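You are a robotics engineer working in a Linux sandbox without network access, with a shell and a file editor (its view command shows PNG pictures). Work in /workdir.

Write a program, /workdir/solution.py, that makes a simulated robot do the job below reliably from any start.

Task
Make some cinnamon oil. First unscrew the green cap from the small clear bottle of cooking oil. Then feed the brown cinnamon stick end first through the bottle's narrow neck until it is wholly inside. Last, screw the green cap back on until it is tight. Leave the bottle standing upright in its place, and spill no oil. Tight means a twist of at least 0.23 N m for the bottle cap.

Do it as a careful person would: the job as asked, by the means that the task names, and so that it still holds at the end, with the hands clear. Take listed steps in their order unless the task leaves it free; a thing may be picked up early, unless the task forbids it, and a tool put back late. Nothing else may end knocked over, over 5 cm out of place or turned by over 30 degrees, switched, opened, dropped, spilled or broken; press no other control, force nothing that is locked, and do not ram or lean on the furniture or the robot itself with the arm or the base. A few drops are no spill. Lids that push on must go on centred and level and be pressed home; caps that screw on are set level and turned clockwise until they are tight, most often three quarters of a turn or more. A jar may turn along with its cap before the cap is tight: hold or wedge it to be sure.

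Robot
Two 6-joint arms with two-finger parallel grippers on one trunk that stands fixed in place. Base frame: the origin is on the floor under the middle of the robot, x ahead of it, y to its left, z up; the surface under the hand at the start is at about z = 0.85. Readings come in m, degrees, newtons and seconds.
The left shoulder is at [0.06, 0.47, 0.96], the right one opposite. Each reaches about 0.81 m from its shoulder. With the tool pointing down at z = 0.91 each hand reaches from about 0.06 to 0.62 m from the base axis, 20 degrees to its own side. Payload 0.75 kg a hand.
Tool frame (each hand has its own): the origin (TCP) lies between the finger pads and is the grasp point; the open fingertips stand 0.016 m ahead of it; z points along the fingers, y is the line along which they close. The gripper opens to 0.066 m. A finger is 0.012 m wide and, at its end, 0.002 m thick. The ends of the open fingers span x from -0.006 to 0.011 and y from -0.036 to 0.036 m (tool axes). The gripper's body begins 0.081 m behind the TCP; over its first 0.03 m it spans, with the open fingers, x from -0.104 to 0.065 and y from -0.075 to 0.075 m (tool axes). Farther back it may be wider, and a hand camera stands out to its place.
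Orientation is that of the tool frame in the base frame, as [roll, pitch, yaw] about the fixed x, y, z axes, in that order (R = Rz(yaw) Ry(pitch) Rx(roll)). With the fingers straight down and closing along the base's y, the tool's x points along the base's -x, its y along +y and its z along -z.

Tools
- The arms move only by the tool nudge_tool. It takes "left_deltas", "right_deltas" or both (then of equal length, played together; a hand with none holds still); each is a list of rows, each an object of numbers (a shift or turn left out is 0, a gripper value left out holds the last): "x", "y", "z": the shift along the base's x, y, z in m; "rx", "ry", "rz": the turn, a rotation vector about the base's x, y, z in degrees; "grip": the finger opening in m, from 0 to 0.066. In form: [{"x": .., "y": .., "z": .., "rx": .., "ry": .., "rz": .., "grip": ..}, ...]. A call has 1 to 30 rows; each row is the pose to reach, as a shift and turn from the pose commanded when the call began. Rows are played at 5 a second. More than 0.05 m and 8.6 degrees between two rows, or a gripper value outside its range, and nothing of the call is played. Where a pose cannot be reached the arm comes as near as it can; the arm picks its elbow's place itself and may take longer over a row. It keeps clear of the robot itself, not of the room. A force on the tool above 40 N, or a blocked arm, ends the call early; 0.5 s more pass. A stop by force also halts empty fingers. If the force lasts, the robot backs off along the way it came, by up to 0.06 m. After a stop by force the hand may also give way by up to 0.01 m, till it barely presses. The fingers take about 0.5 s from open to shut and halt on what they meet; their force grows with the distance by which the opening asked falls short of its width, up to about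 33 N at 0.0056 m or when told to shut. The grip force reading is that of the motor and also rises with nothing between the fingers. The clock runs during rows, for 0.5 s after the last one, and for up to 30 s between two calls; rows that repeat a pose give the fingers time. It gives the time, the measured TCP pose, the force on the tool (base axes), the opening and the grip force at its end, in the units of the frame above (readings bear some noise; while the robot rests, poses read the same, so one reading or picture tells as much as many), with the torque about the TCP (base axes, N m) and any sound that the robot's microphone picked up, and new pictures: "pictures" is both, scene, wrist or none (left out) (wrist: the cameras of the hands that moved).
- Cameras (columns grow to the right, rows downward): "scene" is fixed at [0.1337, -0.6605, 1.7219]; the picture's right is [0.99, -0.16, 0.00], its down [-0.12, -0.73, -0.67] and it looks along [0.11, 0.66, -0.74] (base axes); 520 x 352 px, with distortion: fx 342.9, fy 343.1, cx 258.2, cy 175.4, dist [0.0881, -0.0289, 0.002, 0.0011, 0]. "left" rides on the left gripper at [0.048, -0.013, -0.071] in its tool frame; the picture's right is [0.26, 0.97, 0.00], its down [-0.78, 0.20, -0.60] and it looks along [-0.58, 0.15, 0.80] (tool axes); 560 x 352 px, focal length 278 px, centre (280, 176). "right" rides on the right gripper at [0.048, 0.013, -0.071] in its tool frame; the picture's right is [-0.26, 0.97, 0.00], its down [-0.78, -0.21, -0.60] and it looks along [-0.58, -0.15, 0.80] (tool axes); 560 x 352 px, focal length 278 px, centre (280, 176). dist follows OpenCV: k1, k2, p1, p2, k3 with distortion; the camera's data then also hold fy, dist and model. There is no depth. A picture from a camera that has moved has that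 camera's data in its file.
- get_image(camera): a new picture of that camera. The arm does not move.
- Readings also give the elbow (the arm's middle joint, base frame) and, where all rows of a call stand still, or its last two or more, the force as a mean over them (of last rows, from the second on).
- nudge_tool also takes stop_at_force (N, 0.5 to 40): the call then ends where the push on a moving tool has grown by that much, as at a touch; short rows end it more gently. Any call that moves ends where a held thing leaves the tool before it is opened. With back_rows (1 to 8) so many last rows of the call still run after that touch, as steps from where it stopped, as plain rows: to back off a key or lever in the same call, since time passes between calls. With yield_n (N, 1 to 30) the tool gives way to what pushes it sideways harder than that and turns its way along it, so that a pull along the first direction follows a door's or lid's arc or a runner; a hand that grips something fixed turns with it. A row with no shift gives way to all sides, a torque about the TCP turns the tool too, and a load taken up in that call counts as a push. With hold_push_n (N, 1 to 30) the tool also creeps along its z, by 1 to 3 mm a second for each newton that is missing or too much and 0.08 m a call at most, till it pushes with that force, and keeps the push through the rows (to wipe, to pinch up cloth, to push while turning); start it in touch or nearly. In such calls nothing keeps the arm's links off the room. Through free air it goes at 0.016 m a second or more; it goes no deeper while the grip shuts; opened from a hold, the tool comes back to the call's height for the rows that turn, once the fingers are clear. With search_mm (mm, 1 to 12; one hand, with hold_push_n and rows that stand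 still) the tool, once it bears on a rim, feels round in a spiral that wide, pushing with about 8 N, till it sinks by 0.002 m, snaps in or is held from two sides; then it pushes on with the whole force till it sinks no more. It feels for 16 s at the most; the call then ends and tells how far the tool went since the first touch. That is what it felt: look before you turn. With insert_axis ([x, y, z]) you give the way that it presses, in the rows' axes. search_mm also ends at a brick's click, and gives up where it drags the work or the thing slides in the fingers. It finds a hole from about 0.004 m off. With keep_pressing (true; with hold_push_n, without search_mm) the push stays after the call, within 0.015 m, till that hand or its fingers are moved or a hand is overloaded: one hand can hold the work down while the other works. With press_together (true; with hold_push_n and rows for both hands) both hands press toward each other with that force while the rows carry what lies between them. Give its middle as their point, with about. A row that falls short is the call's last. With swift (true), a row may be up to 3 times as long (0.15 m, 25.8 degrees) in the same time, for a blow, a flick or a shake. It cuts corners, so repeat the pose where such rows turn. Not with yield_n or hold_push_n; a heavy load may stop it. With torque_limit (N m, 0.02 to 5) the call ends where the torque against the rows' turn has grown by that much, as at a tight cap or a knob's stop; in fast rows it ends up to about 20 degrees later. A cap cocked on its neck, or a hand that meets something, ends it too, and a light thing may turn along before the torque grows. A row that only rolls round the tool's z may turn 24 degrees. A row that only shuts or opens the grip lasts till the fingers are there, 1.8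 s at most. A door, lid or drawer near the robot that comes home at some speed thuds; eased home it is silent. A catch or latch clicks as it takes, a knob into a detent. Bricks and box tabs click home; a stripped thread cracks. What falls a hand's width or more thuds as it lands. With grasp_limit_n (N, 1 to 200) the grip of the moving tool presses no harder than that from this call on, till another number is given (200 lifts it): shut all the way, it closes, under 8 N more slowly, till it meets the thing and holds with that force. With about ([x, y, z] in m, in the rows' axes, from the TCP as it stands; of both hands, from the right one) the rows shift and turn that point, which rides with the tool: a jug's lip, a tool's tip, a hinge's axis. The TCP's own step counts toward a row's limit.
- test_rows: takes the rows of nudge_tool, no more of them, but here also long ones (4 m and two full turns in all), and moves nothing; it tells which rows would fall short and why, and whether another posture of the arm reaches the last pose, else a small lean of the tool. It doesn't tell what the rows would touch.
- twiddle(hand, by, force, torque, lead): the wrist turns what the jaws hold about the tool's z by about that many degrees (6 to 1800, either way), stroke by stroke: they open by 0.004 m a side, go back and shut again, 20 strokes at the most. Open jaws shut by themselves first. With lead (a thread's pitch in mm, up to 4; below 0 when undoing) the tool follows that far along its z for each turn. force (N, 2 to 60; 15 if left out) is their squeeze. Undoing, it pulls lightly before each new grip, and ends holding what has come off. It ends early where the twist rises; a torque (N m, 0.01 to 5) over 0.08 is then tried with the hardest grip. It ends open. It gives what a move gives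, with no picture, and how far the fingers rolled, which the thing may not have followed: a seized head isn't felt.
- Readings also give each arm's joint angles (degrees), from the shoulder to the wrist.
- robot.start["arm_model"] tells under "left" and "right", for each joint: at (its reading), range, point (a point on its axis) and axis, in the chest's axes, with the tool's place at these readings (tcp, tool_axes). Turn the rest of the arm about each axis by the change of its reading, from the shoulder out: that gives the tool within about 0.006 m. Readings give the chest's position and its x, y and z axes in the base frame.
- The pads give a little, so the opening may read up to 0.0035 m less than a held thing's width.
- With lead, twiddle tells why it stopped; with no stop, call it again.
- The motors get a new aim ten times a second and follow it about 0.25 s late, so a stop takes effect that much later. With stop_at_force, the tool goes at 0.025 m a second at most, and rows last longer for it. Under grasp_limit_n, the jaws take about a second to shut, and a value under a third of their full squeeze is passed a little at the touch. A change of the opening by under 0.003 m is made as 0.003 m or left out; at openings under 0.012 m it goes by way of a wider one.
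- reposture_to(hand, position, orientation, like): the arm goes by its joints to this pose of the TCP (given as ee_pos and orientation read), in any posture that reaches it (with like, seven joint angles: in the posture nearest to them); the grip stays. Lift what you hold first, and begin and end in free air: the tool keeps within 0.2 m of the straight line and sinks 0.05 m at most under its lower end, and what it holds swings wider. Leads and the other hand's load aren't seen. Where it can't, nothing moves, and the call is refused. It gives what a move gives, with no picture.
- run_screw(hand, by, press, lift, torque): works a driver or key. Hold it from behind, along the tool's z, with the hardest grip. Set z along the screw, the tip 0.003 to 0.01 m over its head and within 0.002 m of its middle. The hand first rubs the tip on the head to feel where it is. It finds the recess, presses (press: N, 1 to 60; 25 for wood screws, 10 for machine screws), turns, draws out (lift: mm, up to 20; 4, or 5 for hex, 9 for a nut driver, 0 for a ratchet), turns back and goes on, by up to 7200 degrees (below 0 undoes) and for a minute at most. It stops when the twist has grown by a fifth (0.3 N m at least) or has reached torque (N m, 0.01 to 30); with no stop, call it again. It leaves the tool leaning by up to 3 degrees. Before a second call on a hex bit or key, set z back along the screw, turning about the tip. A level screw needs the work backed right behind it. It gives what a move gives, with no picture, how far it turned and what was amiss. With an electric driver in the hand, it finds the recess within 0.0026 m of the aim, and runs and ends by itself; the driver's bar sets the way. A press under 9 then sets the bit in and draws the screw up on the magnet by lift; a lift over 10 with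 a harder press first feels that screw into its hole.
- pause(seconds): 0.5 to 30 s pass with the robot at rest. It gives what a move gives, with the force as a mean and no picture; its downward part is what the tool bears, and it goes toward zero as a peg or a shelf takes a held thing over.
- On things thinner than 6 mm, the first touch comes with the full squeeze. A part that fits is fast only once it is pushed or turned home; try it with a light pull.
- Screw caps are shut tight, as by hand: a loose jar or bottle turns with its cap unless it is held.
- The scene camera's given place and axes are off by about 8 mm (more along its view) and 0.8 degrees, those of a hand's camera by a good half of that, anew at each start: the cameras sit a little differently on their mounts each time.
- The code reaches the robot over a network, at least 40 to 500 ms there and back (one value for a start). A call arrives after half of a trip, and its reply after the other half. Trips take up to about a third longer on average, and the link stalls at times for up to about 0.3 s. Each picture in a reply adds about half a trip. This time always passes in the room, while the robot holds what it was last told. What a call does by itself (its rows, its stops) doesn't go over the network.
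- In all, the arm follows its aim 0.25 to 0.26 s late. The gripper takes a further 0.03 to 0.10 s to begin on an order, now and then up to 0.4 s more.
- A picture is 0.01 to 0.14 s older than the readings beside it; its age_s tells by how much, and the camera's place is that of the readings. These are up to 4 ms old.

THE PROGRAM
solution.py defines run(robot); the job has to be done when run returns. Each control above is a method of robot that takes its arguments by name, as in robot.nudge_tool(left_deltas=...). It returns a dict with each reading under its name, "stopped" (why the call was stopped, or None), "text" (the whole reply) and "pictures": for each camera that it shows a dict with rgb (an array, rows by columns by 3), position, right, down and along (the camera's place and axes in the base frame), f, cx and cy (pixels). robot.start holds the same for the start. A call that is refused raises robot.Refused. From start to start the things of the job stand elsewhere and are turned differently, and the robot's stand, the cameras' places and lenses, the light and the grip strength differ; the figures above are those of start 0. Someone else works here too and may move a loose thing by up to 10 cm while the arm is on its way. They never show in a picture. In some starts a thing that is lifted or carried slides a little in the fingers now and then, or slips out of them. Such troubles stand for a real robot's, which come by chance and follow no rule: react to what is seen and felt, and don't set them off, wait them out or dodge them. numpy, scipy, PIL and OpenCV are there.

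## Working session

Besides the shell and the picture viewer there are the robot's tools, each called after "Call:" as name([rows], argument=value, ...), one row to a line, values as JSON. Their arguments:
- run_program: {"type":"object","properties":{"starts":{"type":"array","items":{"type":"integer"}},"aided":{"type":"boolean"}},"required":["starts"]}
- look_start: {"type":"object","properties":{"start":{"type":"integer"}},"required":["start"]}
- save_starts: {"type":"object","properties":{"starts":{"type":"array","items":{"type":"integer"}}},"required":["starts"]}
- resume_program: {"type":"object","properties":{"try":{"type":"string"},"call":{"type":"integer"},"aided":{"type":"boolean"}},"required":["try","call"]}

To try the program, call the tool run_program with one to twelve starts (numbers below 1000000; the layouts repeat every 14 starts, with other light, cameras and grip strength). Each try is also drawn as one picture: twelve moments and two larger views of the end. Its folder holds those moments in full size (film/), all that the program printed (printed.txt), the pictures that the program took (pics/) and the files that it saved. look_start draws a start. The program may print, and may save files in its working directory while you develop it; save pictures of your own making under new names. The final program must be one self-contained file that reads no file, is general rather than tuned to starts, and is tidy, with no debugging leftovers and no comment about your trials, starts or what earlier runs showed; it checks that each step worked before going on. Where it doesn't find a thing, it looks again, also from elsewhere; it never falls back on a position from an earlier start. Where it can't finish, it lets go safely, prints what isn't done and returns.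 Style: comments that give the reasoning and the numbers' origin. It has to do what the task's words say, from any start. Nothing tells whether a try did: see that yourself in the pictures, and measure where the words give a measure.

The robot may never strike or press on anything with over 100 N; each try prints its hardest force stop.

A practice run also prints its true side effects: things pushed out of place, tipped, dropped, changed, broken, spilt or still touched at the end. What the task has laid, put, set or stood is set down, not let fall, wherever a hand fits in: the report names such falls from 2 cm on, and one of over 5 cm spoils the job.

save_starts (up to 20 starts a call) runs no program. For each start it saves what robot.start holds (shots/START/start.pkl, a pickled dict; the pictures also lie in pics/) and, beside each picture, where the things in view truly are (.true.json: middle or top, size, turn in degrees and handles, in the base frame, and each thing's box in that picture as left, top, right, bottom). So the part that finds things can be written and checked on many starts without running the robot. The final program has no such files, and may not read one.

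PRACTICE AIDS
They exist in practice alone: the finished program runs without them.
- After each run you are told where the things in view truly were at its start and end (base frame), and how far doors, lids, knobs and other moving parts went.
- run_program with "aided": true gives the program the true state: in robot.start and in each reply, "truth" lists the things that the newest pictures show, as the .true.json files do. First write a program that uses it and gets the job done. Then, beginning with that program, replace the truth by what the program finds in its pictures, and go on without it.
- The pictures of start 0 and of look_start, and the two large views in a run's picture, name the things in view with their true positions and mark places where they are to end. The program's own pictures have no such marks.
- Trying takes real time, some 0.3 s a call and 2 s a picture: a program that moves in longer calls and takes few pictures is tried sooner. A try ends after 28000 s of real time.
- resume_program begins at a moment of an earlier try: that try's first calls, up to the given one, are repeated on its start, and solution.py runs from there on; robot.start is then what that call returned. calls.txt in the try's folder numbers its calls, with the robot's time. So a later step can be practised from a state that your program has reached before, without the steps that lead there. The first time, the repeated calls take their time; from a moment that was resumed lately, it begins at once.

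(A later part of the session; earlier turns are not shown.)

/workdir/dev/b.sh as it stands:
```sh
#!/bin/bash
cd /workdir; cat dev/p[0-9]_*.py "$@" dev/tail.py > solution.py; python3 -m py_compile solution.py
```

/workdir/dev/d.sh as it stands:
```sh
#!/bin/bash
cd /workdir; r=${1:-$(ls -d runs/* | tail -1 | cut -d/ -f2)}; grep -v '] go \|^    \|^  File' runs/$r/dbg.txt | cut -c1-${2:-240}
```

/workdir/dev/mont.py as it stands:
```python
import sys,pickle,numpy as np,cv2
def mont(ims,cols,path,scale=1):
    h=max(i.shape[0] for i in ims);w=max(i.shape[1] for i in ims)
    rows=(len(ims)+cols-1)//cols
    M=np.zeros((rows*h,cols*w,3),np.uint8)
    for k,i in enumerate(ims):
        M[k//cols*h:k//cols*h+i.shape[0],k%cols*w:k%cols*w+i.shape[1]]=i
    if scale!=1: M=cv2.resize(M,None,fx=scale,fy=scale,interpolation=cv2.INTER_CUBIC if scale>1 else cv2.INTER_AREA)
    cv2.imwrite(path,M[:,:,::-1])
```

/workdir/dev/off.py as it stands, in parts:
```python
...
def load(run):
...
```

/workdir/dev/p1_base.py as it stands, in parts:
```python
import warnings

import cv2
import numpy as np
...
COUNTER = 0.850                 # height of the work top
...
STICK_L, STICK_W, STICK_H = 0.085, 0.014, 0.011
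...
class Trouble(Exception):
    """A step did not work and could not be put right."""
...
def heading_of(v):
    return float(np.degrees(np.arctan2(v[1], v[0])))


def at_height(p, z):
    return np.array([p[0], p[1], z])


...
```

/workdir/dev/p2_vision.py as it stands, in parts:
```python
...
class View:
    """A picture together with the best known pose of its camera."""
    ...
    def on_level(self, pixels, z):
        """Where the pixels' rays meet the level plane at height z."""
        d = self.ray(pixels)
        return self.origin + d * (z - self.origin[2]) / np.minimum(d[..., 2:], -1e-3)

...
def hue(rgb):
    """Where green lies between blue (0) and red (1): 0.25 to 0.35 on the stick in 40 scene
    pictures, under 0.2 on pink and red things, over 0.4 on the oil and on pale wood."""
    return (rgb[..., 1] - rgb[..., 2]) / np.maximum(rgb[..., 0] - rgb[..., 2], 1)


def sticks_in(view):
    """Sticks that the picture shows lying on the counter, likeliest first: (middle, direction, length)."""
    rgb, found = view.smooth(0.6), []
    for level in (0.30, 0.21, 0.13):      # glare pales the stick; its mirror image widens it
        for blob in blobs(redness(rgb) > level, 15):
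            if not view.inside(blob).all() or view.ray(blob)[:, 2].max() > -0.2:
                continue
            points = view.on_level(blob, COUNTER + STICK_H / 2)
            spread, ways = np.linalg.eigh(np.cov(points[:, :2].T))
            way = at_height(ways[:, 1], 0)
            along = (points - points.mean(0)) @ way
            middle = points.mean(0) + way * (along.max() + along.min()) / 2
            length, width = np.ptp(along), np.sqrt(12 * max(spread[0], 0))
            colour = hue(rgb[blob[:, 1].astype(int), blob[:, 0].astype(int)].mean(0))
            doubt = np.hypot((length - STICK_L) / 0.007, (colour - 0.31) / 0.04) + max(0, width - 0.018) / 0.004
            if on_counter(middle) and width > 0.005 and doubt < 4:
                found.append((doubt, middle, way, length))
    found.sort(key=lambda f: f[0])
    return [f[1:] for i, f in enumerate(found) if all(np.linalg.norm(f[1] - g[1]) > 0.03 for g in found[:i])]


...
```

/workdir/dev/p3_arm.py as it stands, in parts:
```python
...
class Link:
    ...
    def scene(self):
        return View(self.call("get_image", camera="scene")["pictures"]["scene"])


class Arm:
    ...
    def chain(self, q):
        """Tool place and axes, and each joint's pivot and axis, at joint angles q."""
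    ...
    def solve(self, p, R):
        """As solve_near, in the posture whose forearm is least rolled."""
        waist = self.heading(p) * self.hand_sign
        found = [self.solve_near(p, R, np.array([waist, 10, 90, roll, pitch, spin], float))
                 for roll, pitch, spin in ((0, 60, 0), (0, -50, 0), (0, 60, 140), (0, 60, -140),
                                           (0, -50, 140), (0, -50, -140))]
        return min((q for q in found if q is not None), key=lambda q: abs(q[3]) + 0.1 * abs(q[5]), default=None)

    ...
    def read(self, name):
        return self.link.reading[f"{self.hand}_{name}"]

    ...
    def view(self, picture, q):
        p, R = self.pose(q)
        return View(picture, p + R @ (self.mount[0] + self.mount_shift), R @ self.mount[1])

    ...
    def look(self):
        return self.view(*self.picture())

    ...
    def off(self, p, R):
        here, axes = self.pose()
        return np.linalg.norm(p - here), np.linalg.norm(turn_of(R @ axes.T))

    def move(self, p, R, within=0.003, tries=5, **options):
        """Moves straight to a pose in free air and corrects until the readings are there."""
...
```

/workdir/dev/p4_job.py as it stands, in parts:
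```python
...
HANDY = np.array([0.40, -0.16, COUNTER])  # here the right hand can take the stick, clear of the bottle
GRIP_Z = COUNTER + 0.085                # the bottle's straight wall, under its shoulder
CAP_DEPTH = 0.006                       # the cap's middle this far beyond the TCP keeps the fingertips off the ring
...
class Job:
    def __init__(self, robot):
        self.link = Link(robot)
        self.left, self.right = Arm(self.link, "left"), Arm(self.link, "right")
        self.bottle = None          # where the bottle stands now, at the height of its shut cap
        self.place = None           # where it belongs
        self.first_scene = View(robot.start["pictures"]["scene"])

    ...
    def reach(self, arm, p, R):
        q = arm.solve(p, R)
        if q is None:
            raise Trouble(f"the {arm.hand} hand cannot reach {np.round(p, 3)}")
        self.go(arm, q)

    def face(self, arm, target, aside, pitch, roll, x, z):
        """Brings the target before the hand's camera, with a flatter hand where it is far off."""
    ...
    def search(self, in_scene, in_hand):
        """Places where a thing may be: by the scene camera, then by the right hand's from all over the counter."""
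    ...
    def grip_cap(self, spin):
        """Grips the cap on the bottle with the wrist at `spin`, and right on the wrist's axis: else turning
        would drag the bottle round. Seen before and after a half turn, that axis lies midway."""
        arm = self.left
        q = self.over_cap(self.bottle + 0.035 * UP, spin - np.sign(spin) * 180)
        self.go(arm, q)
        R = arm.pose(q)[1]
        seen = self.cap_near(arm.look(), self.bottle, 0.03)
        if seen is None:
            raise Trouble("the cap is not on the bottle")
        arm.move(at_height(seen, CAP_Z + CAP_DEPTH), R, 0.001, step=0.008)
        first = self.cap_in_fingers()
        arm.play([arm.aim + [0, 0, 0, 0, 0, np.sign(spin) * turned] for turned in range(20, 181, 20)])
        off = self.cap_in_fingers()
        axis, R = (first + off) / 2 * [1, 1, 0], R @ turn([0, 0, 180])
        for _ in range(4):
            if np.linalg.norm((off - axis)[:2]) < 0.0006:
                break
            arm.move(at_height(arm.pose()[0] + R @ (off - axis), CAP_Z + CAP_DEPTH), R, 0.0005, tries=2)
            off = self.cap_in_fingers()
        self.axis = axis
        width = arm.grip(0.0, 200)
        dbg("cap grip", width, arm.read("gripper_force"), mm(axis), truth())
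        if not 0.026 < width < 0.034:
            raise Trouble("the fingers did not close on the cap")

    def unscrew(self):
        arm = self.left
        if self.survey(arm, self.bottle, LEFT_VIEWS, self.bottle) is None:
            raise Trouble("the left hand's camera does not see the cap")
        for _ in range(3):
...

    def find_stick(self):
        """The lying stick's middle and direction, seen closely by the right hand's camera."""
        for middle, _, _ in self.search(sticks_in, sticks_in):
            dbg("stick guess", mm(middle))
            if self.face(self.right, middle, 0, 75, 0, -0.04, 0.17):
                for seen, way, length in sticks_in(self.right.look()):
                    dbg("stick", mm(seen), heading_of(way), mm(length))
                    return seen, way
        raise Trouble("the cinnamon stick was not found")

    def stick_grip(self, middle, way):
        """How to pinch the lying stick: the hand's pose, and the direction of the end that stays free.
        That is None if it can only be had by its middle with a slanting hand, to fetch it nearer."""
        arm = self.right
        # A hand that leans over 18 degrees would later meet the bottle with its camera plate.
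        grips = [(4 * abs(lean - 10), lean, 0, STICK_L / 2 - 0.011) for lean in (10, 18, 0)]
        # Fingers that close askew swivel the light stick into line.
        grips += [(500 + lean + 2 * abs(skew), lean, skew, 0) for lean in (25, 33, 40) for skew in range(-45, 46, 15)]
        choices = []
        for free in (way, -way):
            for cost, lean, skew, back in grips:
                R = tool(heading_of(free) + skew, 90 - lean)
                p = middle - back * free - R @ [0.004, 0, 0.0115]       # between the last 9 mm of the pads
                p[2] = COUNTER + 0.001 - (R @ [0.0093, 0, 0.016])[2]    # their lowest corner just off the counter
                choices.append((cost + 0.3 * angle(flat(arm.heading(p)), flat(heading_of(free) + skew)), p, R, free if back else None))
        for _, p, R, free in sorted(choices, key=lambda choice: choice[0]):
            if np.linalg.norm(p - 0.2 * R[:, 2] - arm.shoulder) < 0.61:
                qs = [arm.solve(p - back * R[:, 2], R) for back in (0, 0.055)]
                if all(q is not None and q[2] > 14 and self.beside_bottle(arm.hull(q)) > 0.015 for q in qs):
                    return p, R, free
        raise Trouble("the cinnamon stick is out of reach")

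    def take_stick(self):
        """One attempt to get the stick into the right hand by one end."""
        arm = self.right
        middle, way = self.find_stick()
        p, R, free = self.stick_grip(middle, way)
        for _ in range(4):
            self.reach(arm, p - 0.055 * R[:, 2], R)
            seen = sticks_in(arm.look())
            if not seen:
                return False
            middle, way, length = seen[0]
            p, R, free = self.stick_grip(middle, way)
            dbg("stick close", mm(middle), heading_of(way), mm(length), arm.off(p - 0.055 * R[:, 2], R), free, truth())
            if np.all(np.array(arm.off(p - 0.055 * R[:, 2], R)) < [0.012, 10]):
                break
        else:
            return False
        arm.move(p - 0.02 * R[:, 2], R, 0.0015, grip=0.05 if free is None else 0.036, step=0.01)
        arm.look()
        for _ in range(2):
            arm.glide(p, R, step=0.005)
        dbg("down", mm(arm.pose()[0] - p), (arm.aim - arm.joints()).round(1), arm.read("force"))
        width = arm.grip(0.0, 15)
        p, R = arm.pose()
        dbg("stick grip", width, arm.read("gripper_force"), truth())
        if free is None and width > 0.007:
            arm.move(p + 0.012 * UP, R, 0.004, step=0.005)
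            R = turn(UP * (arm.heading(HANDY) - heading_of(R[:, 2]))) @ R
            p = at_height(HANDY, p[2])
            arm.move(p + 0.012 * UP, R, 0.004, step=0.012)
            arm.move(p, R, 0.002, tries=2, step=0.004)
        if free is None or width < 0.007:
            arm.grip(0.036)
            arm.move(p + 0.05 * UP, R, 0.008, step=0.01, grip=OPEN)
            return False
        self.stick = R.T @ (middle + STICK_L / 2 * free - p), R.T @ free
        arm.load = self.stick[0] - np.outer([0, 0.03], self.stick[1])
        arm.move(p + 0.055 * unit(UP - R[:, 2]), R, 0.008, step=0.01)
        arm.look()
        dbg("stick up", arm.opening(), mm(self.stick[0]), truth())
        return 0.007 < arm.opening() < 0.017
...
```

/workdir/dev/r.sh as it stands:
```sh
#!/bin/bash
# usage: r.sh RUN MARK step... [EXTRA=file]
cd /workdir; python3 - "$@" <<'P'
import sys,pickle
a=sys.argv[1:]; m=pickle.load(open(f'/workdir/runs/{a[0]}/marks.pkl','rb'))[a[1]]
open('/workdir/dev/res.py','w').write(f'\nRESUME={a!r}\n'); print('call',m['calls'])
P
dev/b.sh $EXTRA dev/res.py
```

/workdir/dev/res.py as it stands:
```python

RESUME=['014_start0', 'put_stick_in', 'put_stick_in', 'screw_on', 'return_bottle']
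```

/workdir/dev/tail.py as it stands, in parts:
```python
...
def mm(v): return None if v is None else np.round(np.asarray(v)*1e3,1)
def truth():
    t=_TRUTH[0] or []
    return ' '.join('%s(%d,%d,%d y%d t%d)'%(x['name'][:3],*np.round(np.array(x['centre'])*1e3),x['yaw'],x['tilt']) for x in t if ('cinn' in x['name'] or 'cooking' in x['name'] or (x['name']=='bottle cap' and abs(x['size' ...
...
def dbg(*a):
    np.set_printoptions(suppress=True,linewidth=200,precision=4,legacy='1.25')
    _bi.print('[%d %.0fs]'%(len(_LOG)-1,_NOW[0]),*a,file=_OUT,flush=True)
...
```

View /workdir/dev/m.png

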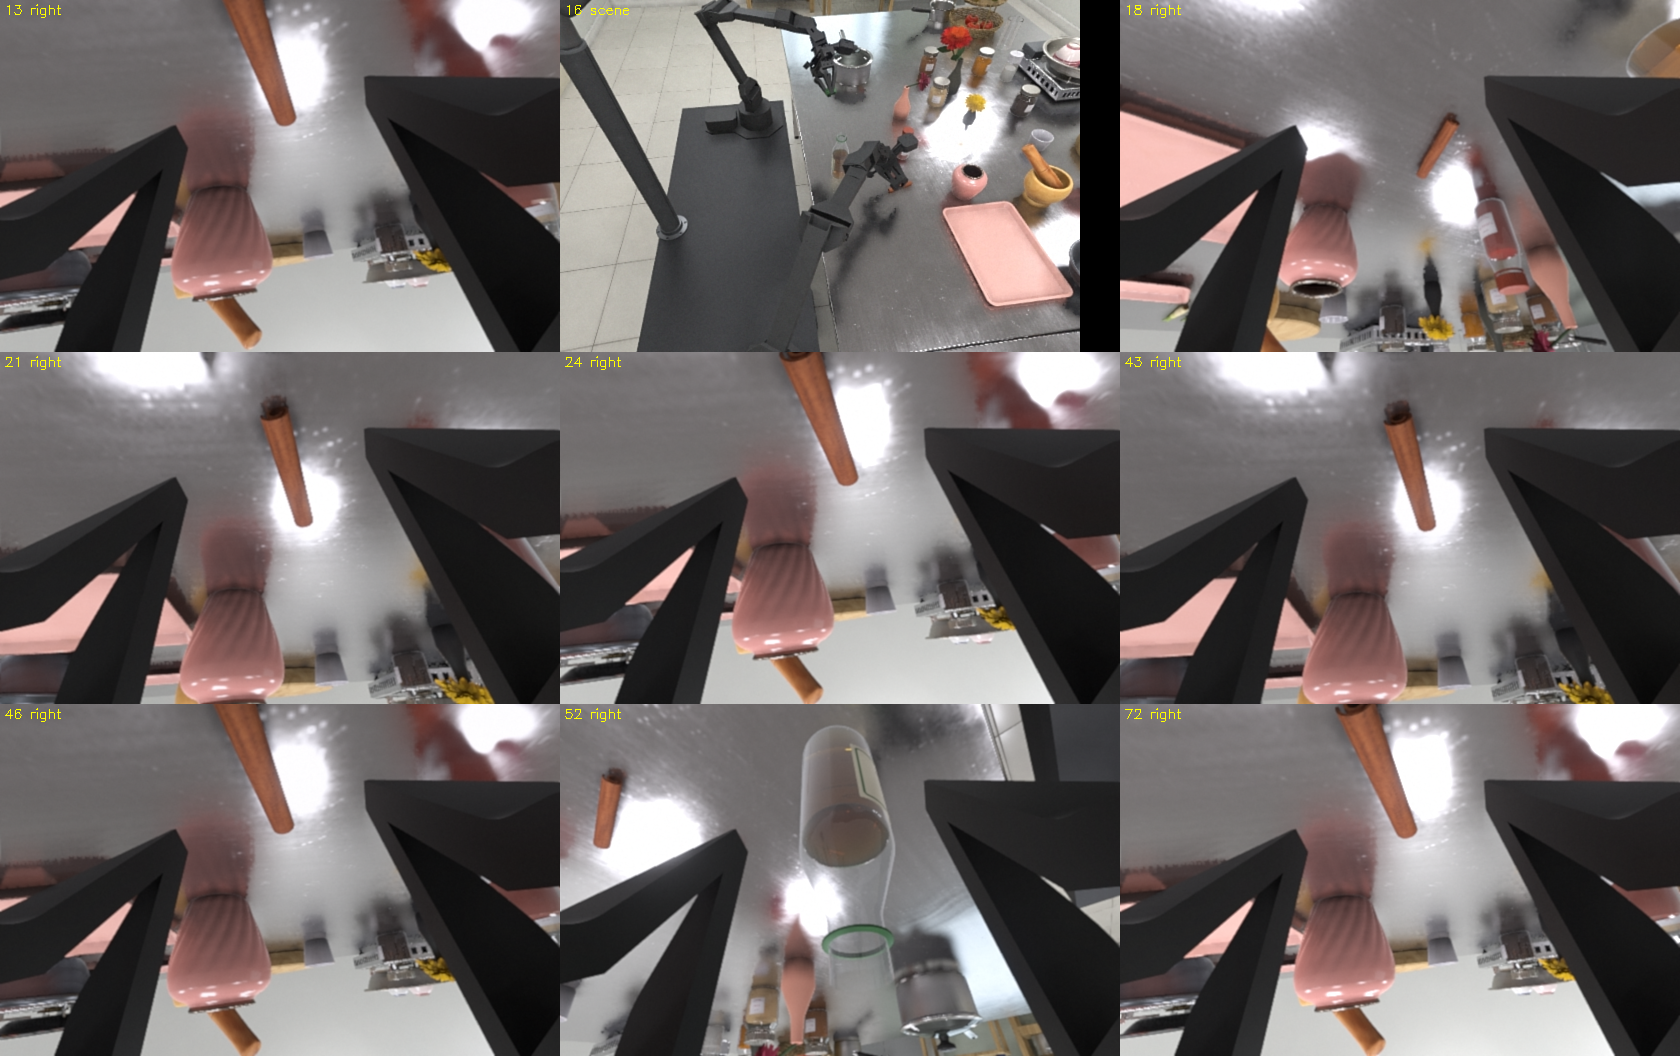

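```bash
cd /workdir; python3 - <<'E'
s=open('dev/p2_vision.py').read()
a=s.index("            way = at_height(ways[:, 1], 0)"); b=s.index("            colour = hue(")
s=s[:a]+'''            way, middle = at_height(ways[:, 1], 0), points.mean(0)
            way *= np.sign(way @ (middle - view.origin)) or 1
            # The far end shows crisply by its top rim; the near one is hollow and runs into its mirror image.
            far, near = ((view.on_level(blob, COUNTER + STICK_H) - middle) @ way).max(), ((points - middle) @ way).min()
            middle, length, width = middle + (far - STICK_L / 2) * way, far - near, np.sqrt(12 * max(spread[0], 0))
'''+s[b:]
open('dev/p2_vision.py','w').write(s)
s=open('dev/p4_job.py').read()
a=s.index('    def find_stick'); b=s.index('    def stick_grip')
s=s[:a]+'''    def find_stick(self):
        """The lying stick's middle and direction, seen closely by the right hand's camera."""
        for middle, _, _ in chain(self.stick_seen, self.search(sticks_in, sticks_in)):
            dbg("stick guess", mm(middle))
            if self.face(self.right, middle, 0, 75, 0, -0.04, 0.17):
                self.stick_seen = sticks_in(self.right.look())[:1]
                if self.stick_seen:
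                    dbg("stick", self.stick_seen)
                    return self.stick_seen[0][:2]
        raise Trouble("the cinnamon stick was not found")

'''+s[b:]
a=s.index("        p, R, free = self.stick_grip(middle, way)\n        for _ in range(4)"); b=s.index("        arm.move(p - 0.02 * R[:, 2], R, 0.0015")
s=s[:a]+'''        for _ in range(4):
            p, R, free = self.stick_grip(middle, way)
            self.reach(arm, middle - R @ STICK_VIEW, R)
            seen = sticks_in(arm.look())[:1]
            if not seen:
                return False
            self.stick_seen, (moved, turned) = seen, (seen[0][0] - middle, abs(seen[0][1] @ way))
            middle, way, length = seen[0]
            dbg("stick close", mm(middle), heading_of(way), mm(length), mm(moved), free, truth())
            if np.linalg.norm(moved) < 0.012 and turned > 0.98:
                p = p + moved
                break
        else:
            return False
'''+s[b:]
s=s.replace("qs = [arm.solve(p - back * R[:, 2], R) for back in (0, 0.055)]","qs = [arm.solve(at, R) for at in (p, middle - R @ STICK_VIEW)]")
s=s.replace("GRIP_Z = COUNTER","STICK_VIEW = np.array([-0.024, 0, 0.07])  # with its middle here in the tool frame, the camera sees the whole stick\nGRIP_Z = COUNTER")
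s=s.replace("        self.first_scene =","        self.stick_seen = []        # where the stick lay when last seen\n        self.first_scene =")
s=s.replace("            arm.move(p, R, 0.002, tries=2, step=0.004)\n","            arm.move(p, R, 0.002, tries=2, step=0.004)\n            self.stick_seen = [(HANDY, way, length)]\n")
open('dev/p4_job.py','w').write(s)
s=open('dev/p1_base.py').read()
s=s.replace("import warnings\n","import warnings\nfrom itertools import chain\n")
open('dev/p1_base.py','w').write(s)
E
cat > dev/t8.py <<'E'
exec(open('/workdir/dev/off.py').read().split("if __name__")[0])
L,V=load('016_start0')
for k in [7,10,18,21,29,32,40,43,52,57,64,69]: print(k,[((m*1e3).round(1),round(heading_of(w)),round(l*1e3,1)) for m,w,l in sticks_in(V[k])])
import json
for s in range(40):
    st=pickle.load(open(f'/workdir/shots/{s}/start.pkl','rb')); v=View(st['pictures']['scene']); v.i=s
    th=json.load(open(glob.glob(f'/workdir/shots/{s}/pics/*scene.true.json')[0]))['things']
    t=[x for x in th if 'cinn' in x['name']][0]; c=np.array(t['centre'])
    print(s,[(round(np.linalg.norm(m-c)*1e3),round(l*1e3)) for m,w,l in sticks_in(v)],end='; ')
E
python3 dev/t8.py; sed -i 's/; job.right.__dict__.update(m\[.right.\])$/; job.right.__dict__.update(m["right"])/' dev/tail.py; dev/r.sh 014_start0 put_stick_in put_stick_in screw_on return_bottle
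```

```text
7 [(array([455.7, -37.5, 855.5]), 13, np.float64(85.1))]
10 [(array([512.5,  26.5, 855.5]), 14, np.float64(82.6))]
18 [(array([511. ,  26. , 855.5]), 15, np.float64(84.1))]
21 [(array([516.2,  29.1, 855.5]), 14, np.float64(87.3))]
29 [(array([511.5,  25.7, 855.5]), 15, np.float64(84.4))]
32 [(array([517.1,  29.7, 855.5]), 14, np.float64(88.6))]
40 [(array([511.3,  25.6, 855.5]), 15, np.float64(83.9))]
43 [(array([521.4,  31.4, 855.5]), 14, np.float64(90.3))]
52 [(array([509. ,  24.5, 855.5]), 14, np.float64(81.4))]
57 []
64 [(array([508.8,  24.6, 855.5]), 14, np.float64(81.5))]
69 [(array([514.6,  28.3, 855.5]), 13, np.float64(84.0))]
0 [(14, 84)]; 1 [(13, 87)]; 2 [(15, 85)]; 3 [(11, 82)]; 4 [(10, 85)]; 5 [(5, 84)]; 6 [(13, 86)]; 7 [(26, 79)]; 8 [(9, 83)]; 9 [(7, 81)]; 10 [(20, 82)]; 11 [(25, 83)]; 12 [(15, 83)]; 13 [(20, 84)]; 14 [(13, 78)]; 15 [(9, 84)]; 16 [(12, 86)]; 17 [(25, 87)]; 18 [(15, 85)]; 19 [(24, 80)]; 20 [(21, 82)]; 21 [(15, 87)]; 22 [(11, 83)]; 23 [(23, 85)]; 24 [(25, 84)]; 25 [(13, 75)]; 26 [(11, 83)]; 27 [(30, 72)]; 28 [(16, 87)]; 29 [(6, 77)]; 30 [(10, 86)]; 31 [(9, 83)]; 32 [(15, 86)]; 33 [(9, 83)]; 34 [(13, 86)]; 35 [(23, 84)]; 36 [(18, 85)]; 37 [(19, 85)]; 38 [(9, 82)]; 39 [(16, 83)]; call 66
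```

Call:
resume_program(try="014_start0", call=66, aided=true)

```text
start 0: the program crashed; ended at 128 s after 11 calls; force stops 0; side effects: oil/cap is still touched; picture: runs/017_start0/film.png
truly, at the start (base frame, m): cooking oil bottle middle [0.305, 0.061, 0.939], turned -155.0 degrees; cinnamon stick middle [0.459, -0.028, 0.856], turned 14.0 degrees; saucepan lid middle [0.5, 0.717, 0.965], turned 90.0 degrees; teaspoon middle [0.54, -0.54, 0.857], turned 90.0 degrees; dahlia middle [0.66, 0.388, 0.952], turned -1.0 degrees; bottle cap middle [0.305, 0.061, 1.023], turned -155.0 degrees; bud vase middle [0.633, 0.4, 0.917], turned 0.0 degrees; saucepan middle [0.5, 0.8, 0.899], turned 90.0 degrees; bottle cap middle [0.569, 0.18, 0.961], turned 0.0 degrees
truly, at the end (base frame, m): cooking oil bottle middle [0.328, 0.126, 0.939], turned -153.0 degrees; cinnamon stick middle [0.514, 0.036, 0.856], turned 15.0 degrees; bottle cap middle [0.307, 0.216, 1.124], turned 65.0 degrees; chilli sauce bottle middle [0.569, 0.18, 0.908], turned 0.0 degrees; bottle cap middle [0.569, 0.18, 0.961], turned 0.0 degrees; ceramic pot middle [0.703, -0.015, 0.902], turned 80.0 degrees; large tray middle [0.713, -0.225, 0.858], turned 0.0 degrees; bud vase middle [0.633, 0.4, 0.917], turned 0.0 degrees; dahlia middle [0.66, 0.388, 0.952], turned -1.0 degrees; pestle middle [0.897, -0.046, 0.962], turned 12.0 degrees
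Traceback (most recent call last):
  File "solution.py", line 1240, in run
    try: (_resume if 'RESUME' in globals() else _run)(_Spy(robot))
         ~~~~~~~~~~~~~~~~~~~~~~~~~~~~~~~~~~~~~~~~~~~~^^^^^^^^^^^^^
  File "solution.py", line 1238, in _resume
    mark(job,n); (getattr(job,n) if hasattr(job,n) else lambda: globals()[n](job))()
                 ~~~~~~~~~~~~~~~~~~~~~~~~~~~~~~~~~~~~~~~~~~~~~~~~~~~~~~~~~~~~~~~~~^^
  File "solution.py", line 1153, in put_stick_in
    if self.take_stick():
       ~~~~~~~~~~~~~~~^^
  File "solution.py", line 1079, in take_stick
    arm.move(p - 0.02 * R[:, 2], R, 0.0015, grip=0.05 if free is None else 0.036, step=0.01)
    ~~~~~~~~^^^^^^^^^^^^^^^^^^^^^^^^^^^^^^^^^^^^^^^^^^^^^^^^^^^^^^^^^^^^^^^^^^^^^^^^^^^^^^^^
  File "solution.py", line 626, in move
    stopped = self.glide(p, R, **options)
  File "solution.py", line 608, in glide
    path = self.line(p, R, step, spin)
  File "solution.py", line 602, in line
    raise Trouble(f"the {self.hand} hand cannot reach {np.round(p, 3)} on a straight way")
<run_path>.Trouble: the right hand cannot reach [0.481 0.02  0.888] on a straight way
```

```bash
cd /workdir; dev/d.sh; python3 dev/off.py $(ls runs | tail -1)
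```

```text
[0 0s] ===== put_stick_in call 66
[4 116s] stick guess [464.2 -40.9 855.5]
[8 122s] stick [(array([ 0.4557, -0.0374,  0.8555]), array([ 0.9729,  0.2311, -0.    ]), 0.08483845439026183)]
[11 125s] stick close [512.6  26.6 855.5] 14.395391415197228 82.9 [56.9 64.   0. ] [ 0.9729  0.2311 -0.    ] coo(328,126,939 y-153 t0) cin(514,36,856 y15 t0) bot(307,216,1124 y65 t52)
[14 128s] stick close [517.7  29.7 855.5] 13.267028003579048 86.6 [ 5.   3.1 -0. ] [ 0.9686  0.2486 -0.    ] coo(328,126,939 y-153 t0) cin(514,36,856 y15 t0) bot(307,216,1124 y65 t52)
[14 128s] Traceback (most recent call last):
<run_path>.Trouble: the right hand cannot reach [0.481 0.02  0.888] on a straight way

-1l 4s 7r 10r 13r
```

```bash
cd /workdir; sed -i 's/q\[2\] > 14/q[2] > 30/' dev/p4_job.py; dev/r.sh 014_start0 put_stick_in put_stick_in screw_on return_bottle
```

```text
call 66
```

Call:
resume_program(try="014_start0", call=66, aided=true)

```text
start 0: the program crashed; ended at 192 s after 50 calls; force stops 0; side effects: cinnamon is still touched; oil/cap is still touched; picture: runs/018_start0/film.png
truly, at the start (base frame, m): cooking oil bottle middle [0.305, 0.061, 0.939], turned -155.0 degrees; cinnamon stick middle [0.459, -0.028, 0.856], turned 14.0 degrees; saucepan lid middle [0.5, 0.717, 0.965], turned 90.0 degrees; teaspoon middle [0.54, -0.54, 0.857], turned 90.0 degrees; dahlia middle [0.66, 0.388, 0.952], turned -1.0 degrees; bottle cap middle [0.305, 0.061, 1.023], turned -155.0 degrees; bud vase middle [0.633, 0.4, 0.917], turned 0.0 degrees; saucepan middle [0.5, 0.8, 0.899], turned 90.0 degrees; bottle cap middle [0.569, 0.18, 0.961], turned 0.0 degrees
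truly, at the end (base frame, m): cooking oil bottle middle [0.328, 0.126, 0.939], turned -153.0 degrees; cinnamon stick middle [0.331, 0.126, 1.078], turned 174.0 degrees; bottle cap middle [0.246, 0.166, 1.125], turned 116.0 degrees; bottle cap middle [0.569, 0.18, 0.961], turned 0.0 degrees; chilli sauce bottle middle [0.569, 0.18, 0.908], turned 0.0 degrees; ceramic pot middle [0.703, -0.015, 0.902], turned 80.0 degrees
Traceback (most recent call last):
  File "solution.py", line 1240, in run
    try: (_resume if 'RESUME' in globals() else _run)(_Spy(robot))
         ~~~~~~~~~~~~~~~~~~~~~~~~~~~~~~~~~~~~~~~~~~~~^^^^^^^^^^^^^
  File "solution.py", line 1238, in _resume
    mark(job,n); (getattr(job,n) if hasattr(job,n) else lambda: globals()[n](job))()
                 ~~~~~~~~~~~~~~~~~~~~~~~~~~~~~~~~~~~~~~~~~~~~~~~~~~~~~~~~~~~~~~~~~^^
  File "solution.py", line 1159, in put_stick_in
    self.stick_in_hand()
    ~~~~~~~~~~~~~~~~~~^^
  File "solution.py", line 1175, in stick_in_hand
    arm.move(*self.stick_pose(height), 0.0007, step=0.006)
    ~~~~~~~~^^^^^^^^^^^^^^^^^^^^^^^^^^^^^^^^^^^^^^^^^^^^^^
  File "solution.py", line 630, in move
    raise Trouble(f"the {self.hand} hand did not get to {np.round(p, 3)}")
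<run_path>.Trouble: the right hand did not get to [0.33  0.102 1.122]
```

```bash
cd /workdir; dev/d.sh; python3 dev/off.py $(ls runs | tail -1)
```

```text
[0 0s] ===== put_stick_in call 66
[4 116s] stick guess [464.2 -40.9 855.5]
[8 122s] stick [(array([ 0.4557, -0.0374,  0.8555]), array([ 0.9735,  0.2285, -0.    ]), 0.08478056184454388)]
[11 125s] stick close [512.8  26.8 855.5] 14.279298765562276 81.8 [57.1 64.3  0. ] [ 0.9735  0.2285 -0.    ] coo(328,126,939 y-153 t0) cin(514,36,856 y15 t0) bot(307,216,1124 y65 t52)
[14 127s] stick close [514.3  26.2 855.5] 14.326725395192238 87.4 [ 1.6 -0.6 -0. ] None coo(328,126,939 y-153 t0) cin(514,36,856 y15 t0) bot(307,216,1124 y65 t52)
[22 137s] down [-1.4  1.7  0.8] [-0.4  0.  -0.6 -0.5  0.1  0.1] [2.7, 7.3, 9.1]
[23 140s] stick grip 0.0132 13.5 coo(328,126,939 y-153 t0) cin(514,38,856 y16 t1) bot(306,216,1125 y65 t52)
[31 156s] stick guess [ 400. -160.  850.]
[34 159s] stick [(array([ 0.4008, -0.1574,  0.8555]), array([ 0.7342,  0.6789, -0.    ]), 0.08495398281561198)]
[37 161s] stick close [ 401.2 -157.4  855.5] 42.486446701434346 85.5 [ 0.4 -0.  -0. ] [ 0.7342  0.6789 -0.    ] coo(328,126,939 y-153 t0) cin(405,-149,856 y44 t0) bot(306,217,1126 y65 t52)
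[43 168s] down [0.6 0.4 0.3] [ 0.1 -1.6  0.2 -0.1 -0.2  0.1] [10.1, 8.3, 1.9]
[44 171s] stick grip 0.0132 13.4 coo(328,126,939 y-153 t0) cin(404,-148,856 y44 t1) bot(306,217,1126 y65 t52)
[47 174s] stick up 0.0132 [-68.4  -1.5  25.9] coo(328,126,939 y-153 t0) cin(400,-154,896 y44 t16) bot(306,217,1126 y65 t52)
[47 174s] ===== stick_in_hand call 105
[52 182s] ring [0.331  0.1192 1.0112] 1.0
[56 186s] ring [0.3303 0.1194 1.0113] 1.0
[57 186s] stick fit [ 3.2  5.2 22.9] 13.328018720341998 [-0.   0.  -0.1 -0.1 -0.1 -0. ] coo(328,126,939 y-153 t0) cin(331,140,1100 y93 t101) bot(246,167,1124 y116 t51)
[62 192s] Traceback (most recent call last):
<run_path>.Trouble: the right hand did not get to [0.33  0.102 1.122]

-1l 4s 7r 10r 13r 19r 33r 36r 40r 46r 51l 55l
```

```bash
cd /workdir; ls; wc -l dev/*.py; cat dev/p1_base.py; cat dev/b.sh dev/r.sh dev/d.sh
```

```text
__pycache__
dev
pics
runs
shots
solution.py
start0
   59 dev/ba.py
   71 dev/capfit.py
   18 dev/e1.py
   18 dev/e2.py
   19 dev/e3.py
   91 dev/fing.py
   13 dev/fr.py
   21 dev/fr2.py
   42 dev/lib0.py
   63 dev/lib1.py
    9 dev/mont.py
   30 dev/off.py
   10 dev/ov.py
   79 dev/p1_base.py
  352 dev/p2_vision.py
  263 dev/p3_arm.py
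  507 dev/p4_job.py
    2 dev/res.py
   15 dev/show.py
   10 dev/t1.py
    3 dev/t2.py
   12 dev/t3.py
   30 dev/t4.py
   10 dev/t5.py
   14 dev/t6.py
   17 dev/t7.py
    9 dev/t8.py
   43 dev/tail.py
   37 dev/x1.py
   32 dev/x2.py
   20 dev/x3.py
 1919 total
import warnings
from itertools import chain

import cv2
import numpy as np
from scipy.ndimage import map_coordinates
from scipy.optimize import least_squares
from scipy.spatial.distance import cdist
from scipy.spatial.transform import Rotation

# Sizes of the things (m), measured in calibrated close views.
COUNTER = 0.850                 # height of the work top
BOTTLE_R = 0.027
CAP_R, CAP_H = 0.0157, 0.016
CAP_Z = COUNTER + 0.173         # middle of the shut cap on the standing bottle
MOUTH_Z = COUNTER + 0.178
PITCH = 0.0044                  # the cap rises 3.3 mm over the three quarter turn of its thread
RING_R, RING_Z = 0.0144, COUNTER + 0.1615       # middle line of the tamper ring
STICK_L, STICK_W, STICK_H = 0.085, 0.014, 0.011
OPEN = 0.066
UP = np.array([0.0, 0.0, 1.0])


class Trouble(Exception):
    """A step did not work and could not be put right."""


# ---------------------------------------------------------------- geometry

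def unit(v):
    v = np.asarray(v, float)
    return v / np.linalg.norm(v, axis=-1, keepdims=True)


def turn(vector):
    """Rotation matrix of a rotation vector in degrees."""
    return Rotation.from_rotvec(np.asarray(vector, float), degrees=True).as_matrix()


def turn_of(R):
    """Rotation vector, in degrees, of a rotation matrix."""
    return Rotation.from_matrix(R).as_rotvec(degrees=True)


def angle(a, b):
    return float(np.degrees(np.arccos(np.clip(unit(a) @ unit(b), -1, 1))))


def swing(a, b):
    """The smallest rotation that takes direction a to direction b."""
    axis = np.cross(unit(a), unit(b))
    return turn(axis / max(np.linalg.norm(axis), 1e-9) * angle(a, b))


def flat(heading):
    return np.array([np.cos(np.radians(heading)), np.sin(np.radians(heading)), 0.0])


def heading_of(v):
    return float(np.degrees(np.arctan2(v[1], v[0])))


def at_height(p, z):
    return np.array([p[0], p[1], z])


def tool(heading, pitch, roll=0.0):
    """Tool axes: fingers along `heading`, `pitch` degrees below level. At roll 0
    they close level and the camera hangs below (or behind) them."""
    z = flat(heading) * np.cos(np.radians(pitch)) - UP * np.sin(np.radians(pitch))
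    y = flat(heading + 90)
    return np.column_stack([np.cross(y, z), y, z]) @ turn([0, 0, roll])


def across(axis):
    """Two unit vectors square to `axis` and to each other."""
    a = unit(np.cross(axis, np.eye(3)[np.argmin(np.abs(axis))]))
    return a, np.cross(axis, a)

#!/bin/bash
cd /workdir; cat dev/p[0-9]_*.py "$@" dev/tail.py > solution.py; python3 -m py_compile solution.py
#!/bin/bash
# usage: r.sh RUN MARK step... [EXTRA=file]
cd /workdir; python3 - "$@" <<'P'
import sys,pickle
a=sys.argv[1:]; m=pickle.load(open(f'/workdir/runs/{a[0]}/marks.pkl','rb'))[a[1]]
open('/workdir/dev/res.py','w').write(f'\nRESUME={a!r}\n'); print('call',m['calls'])
P
dev/b.sh $EXTRA dev/res.py
#!/bin/bash
cd /workdir; r=${1:-$(ls -d runs/* | tail -1 | cut -d/ -f2)}; grep -v '] go \|^    \|^  File' runs/$r/dbg.txt | cut -c1-${2:-240}
```

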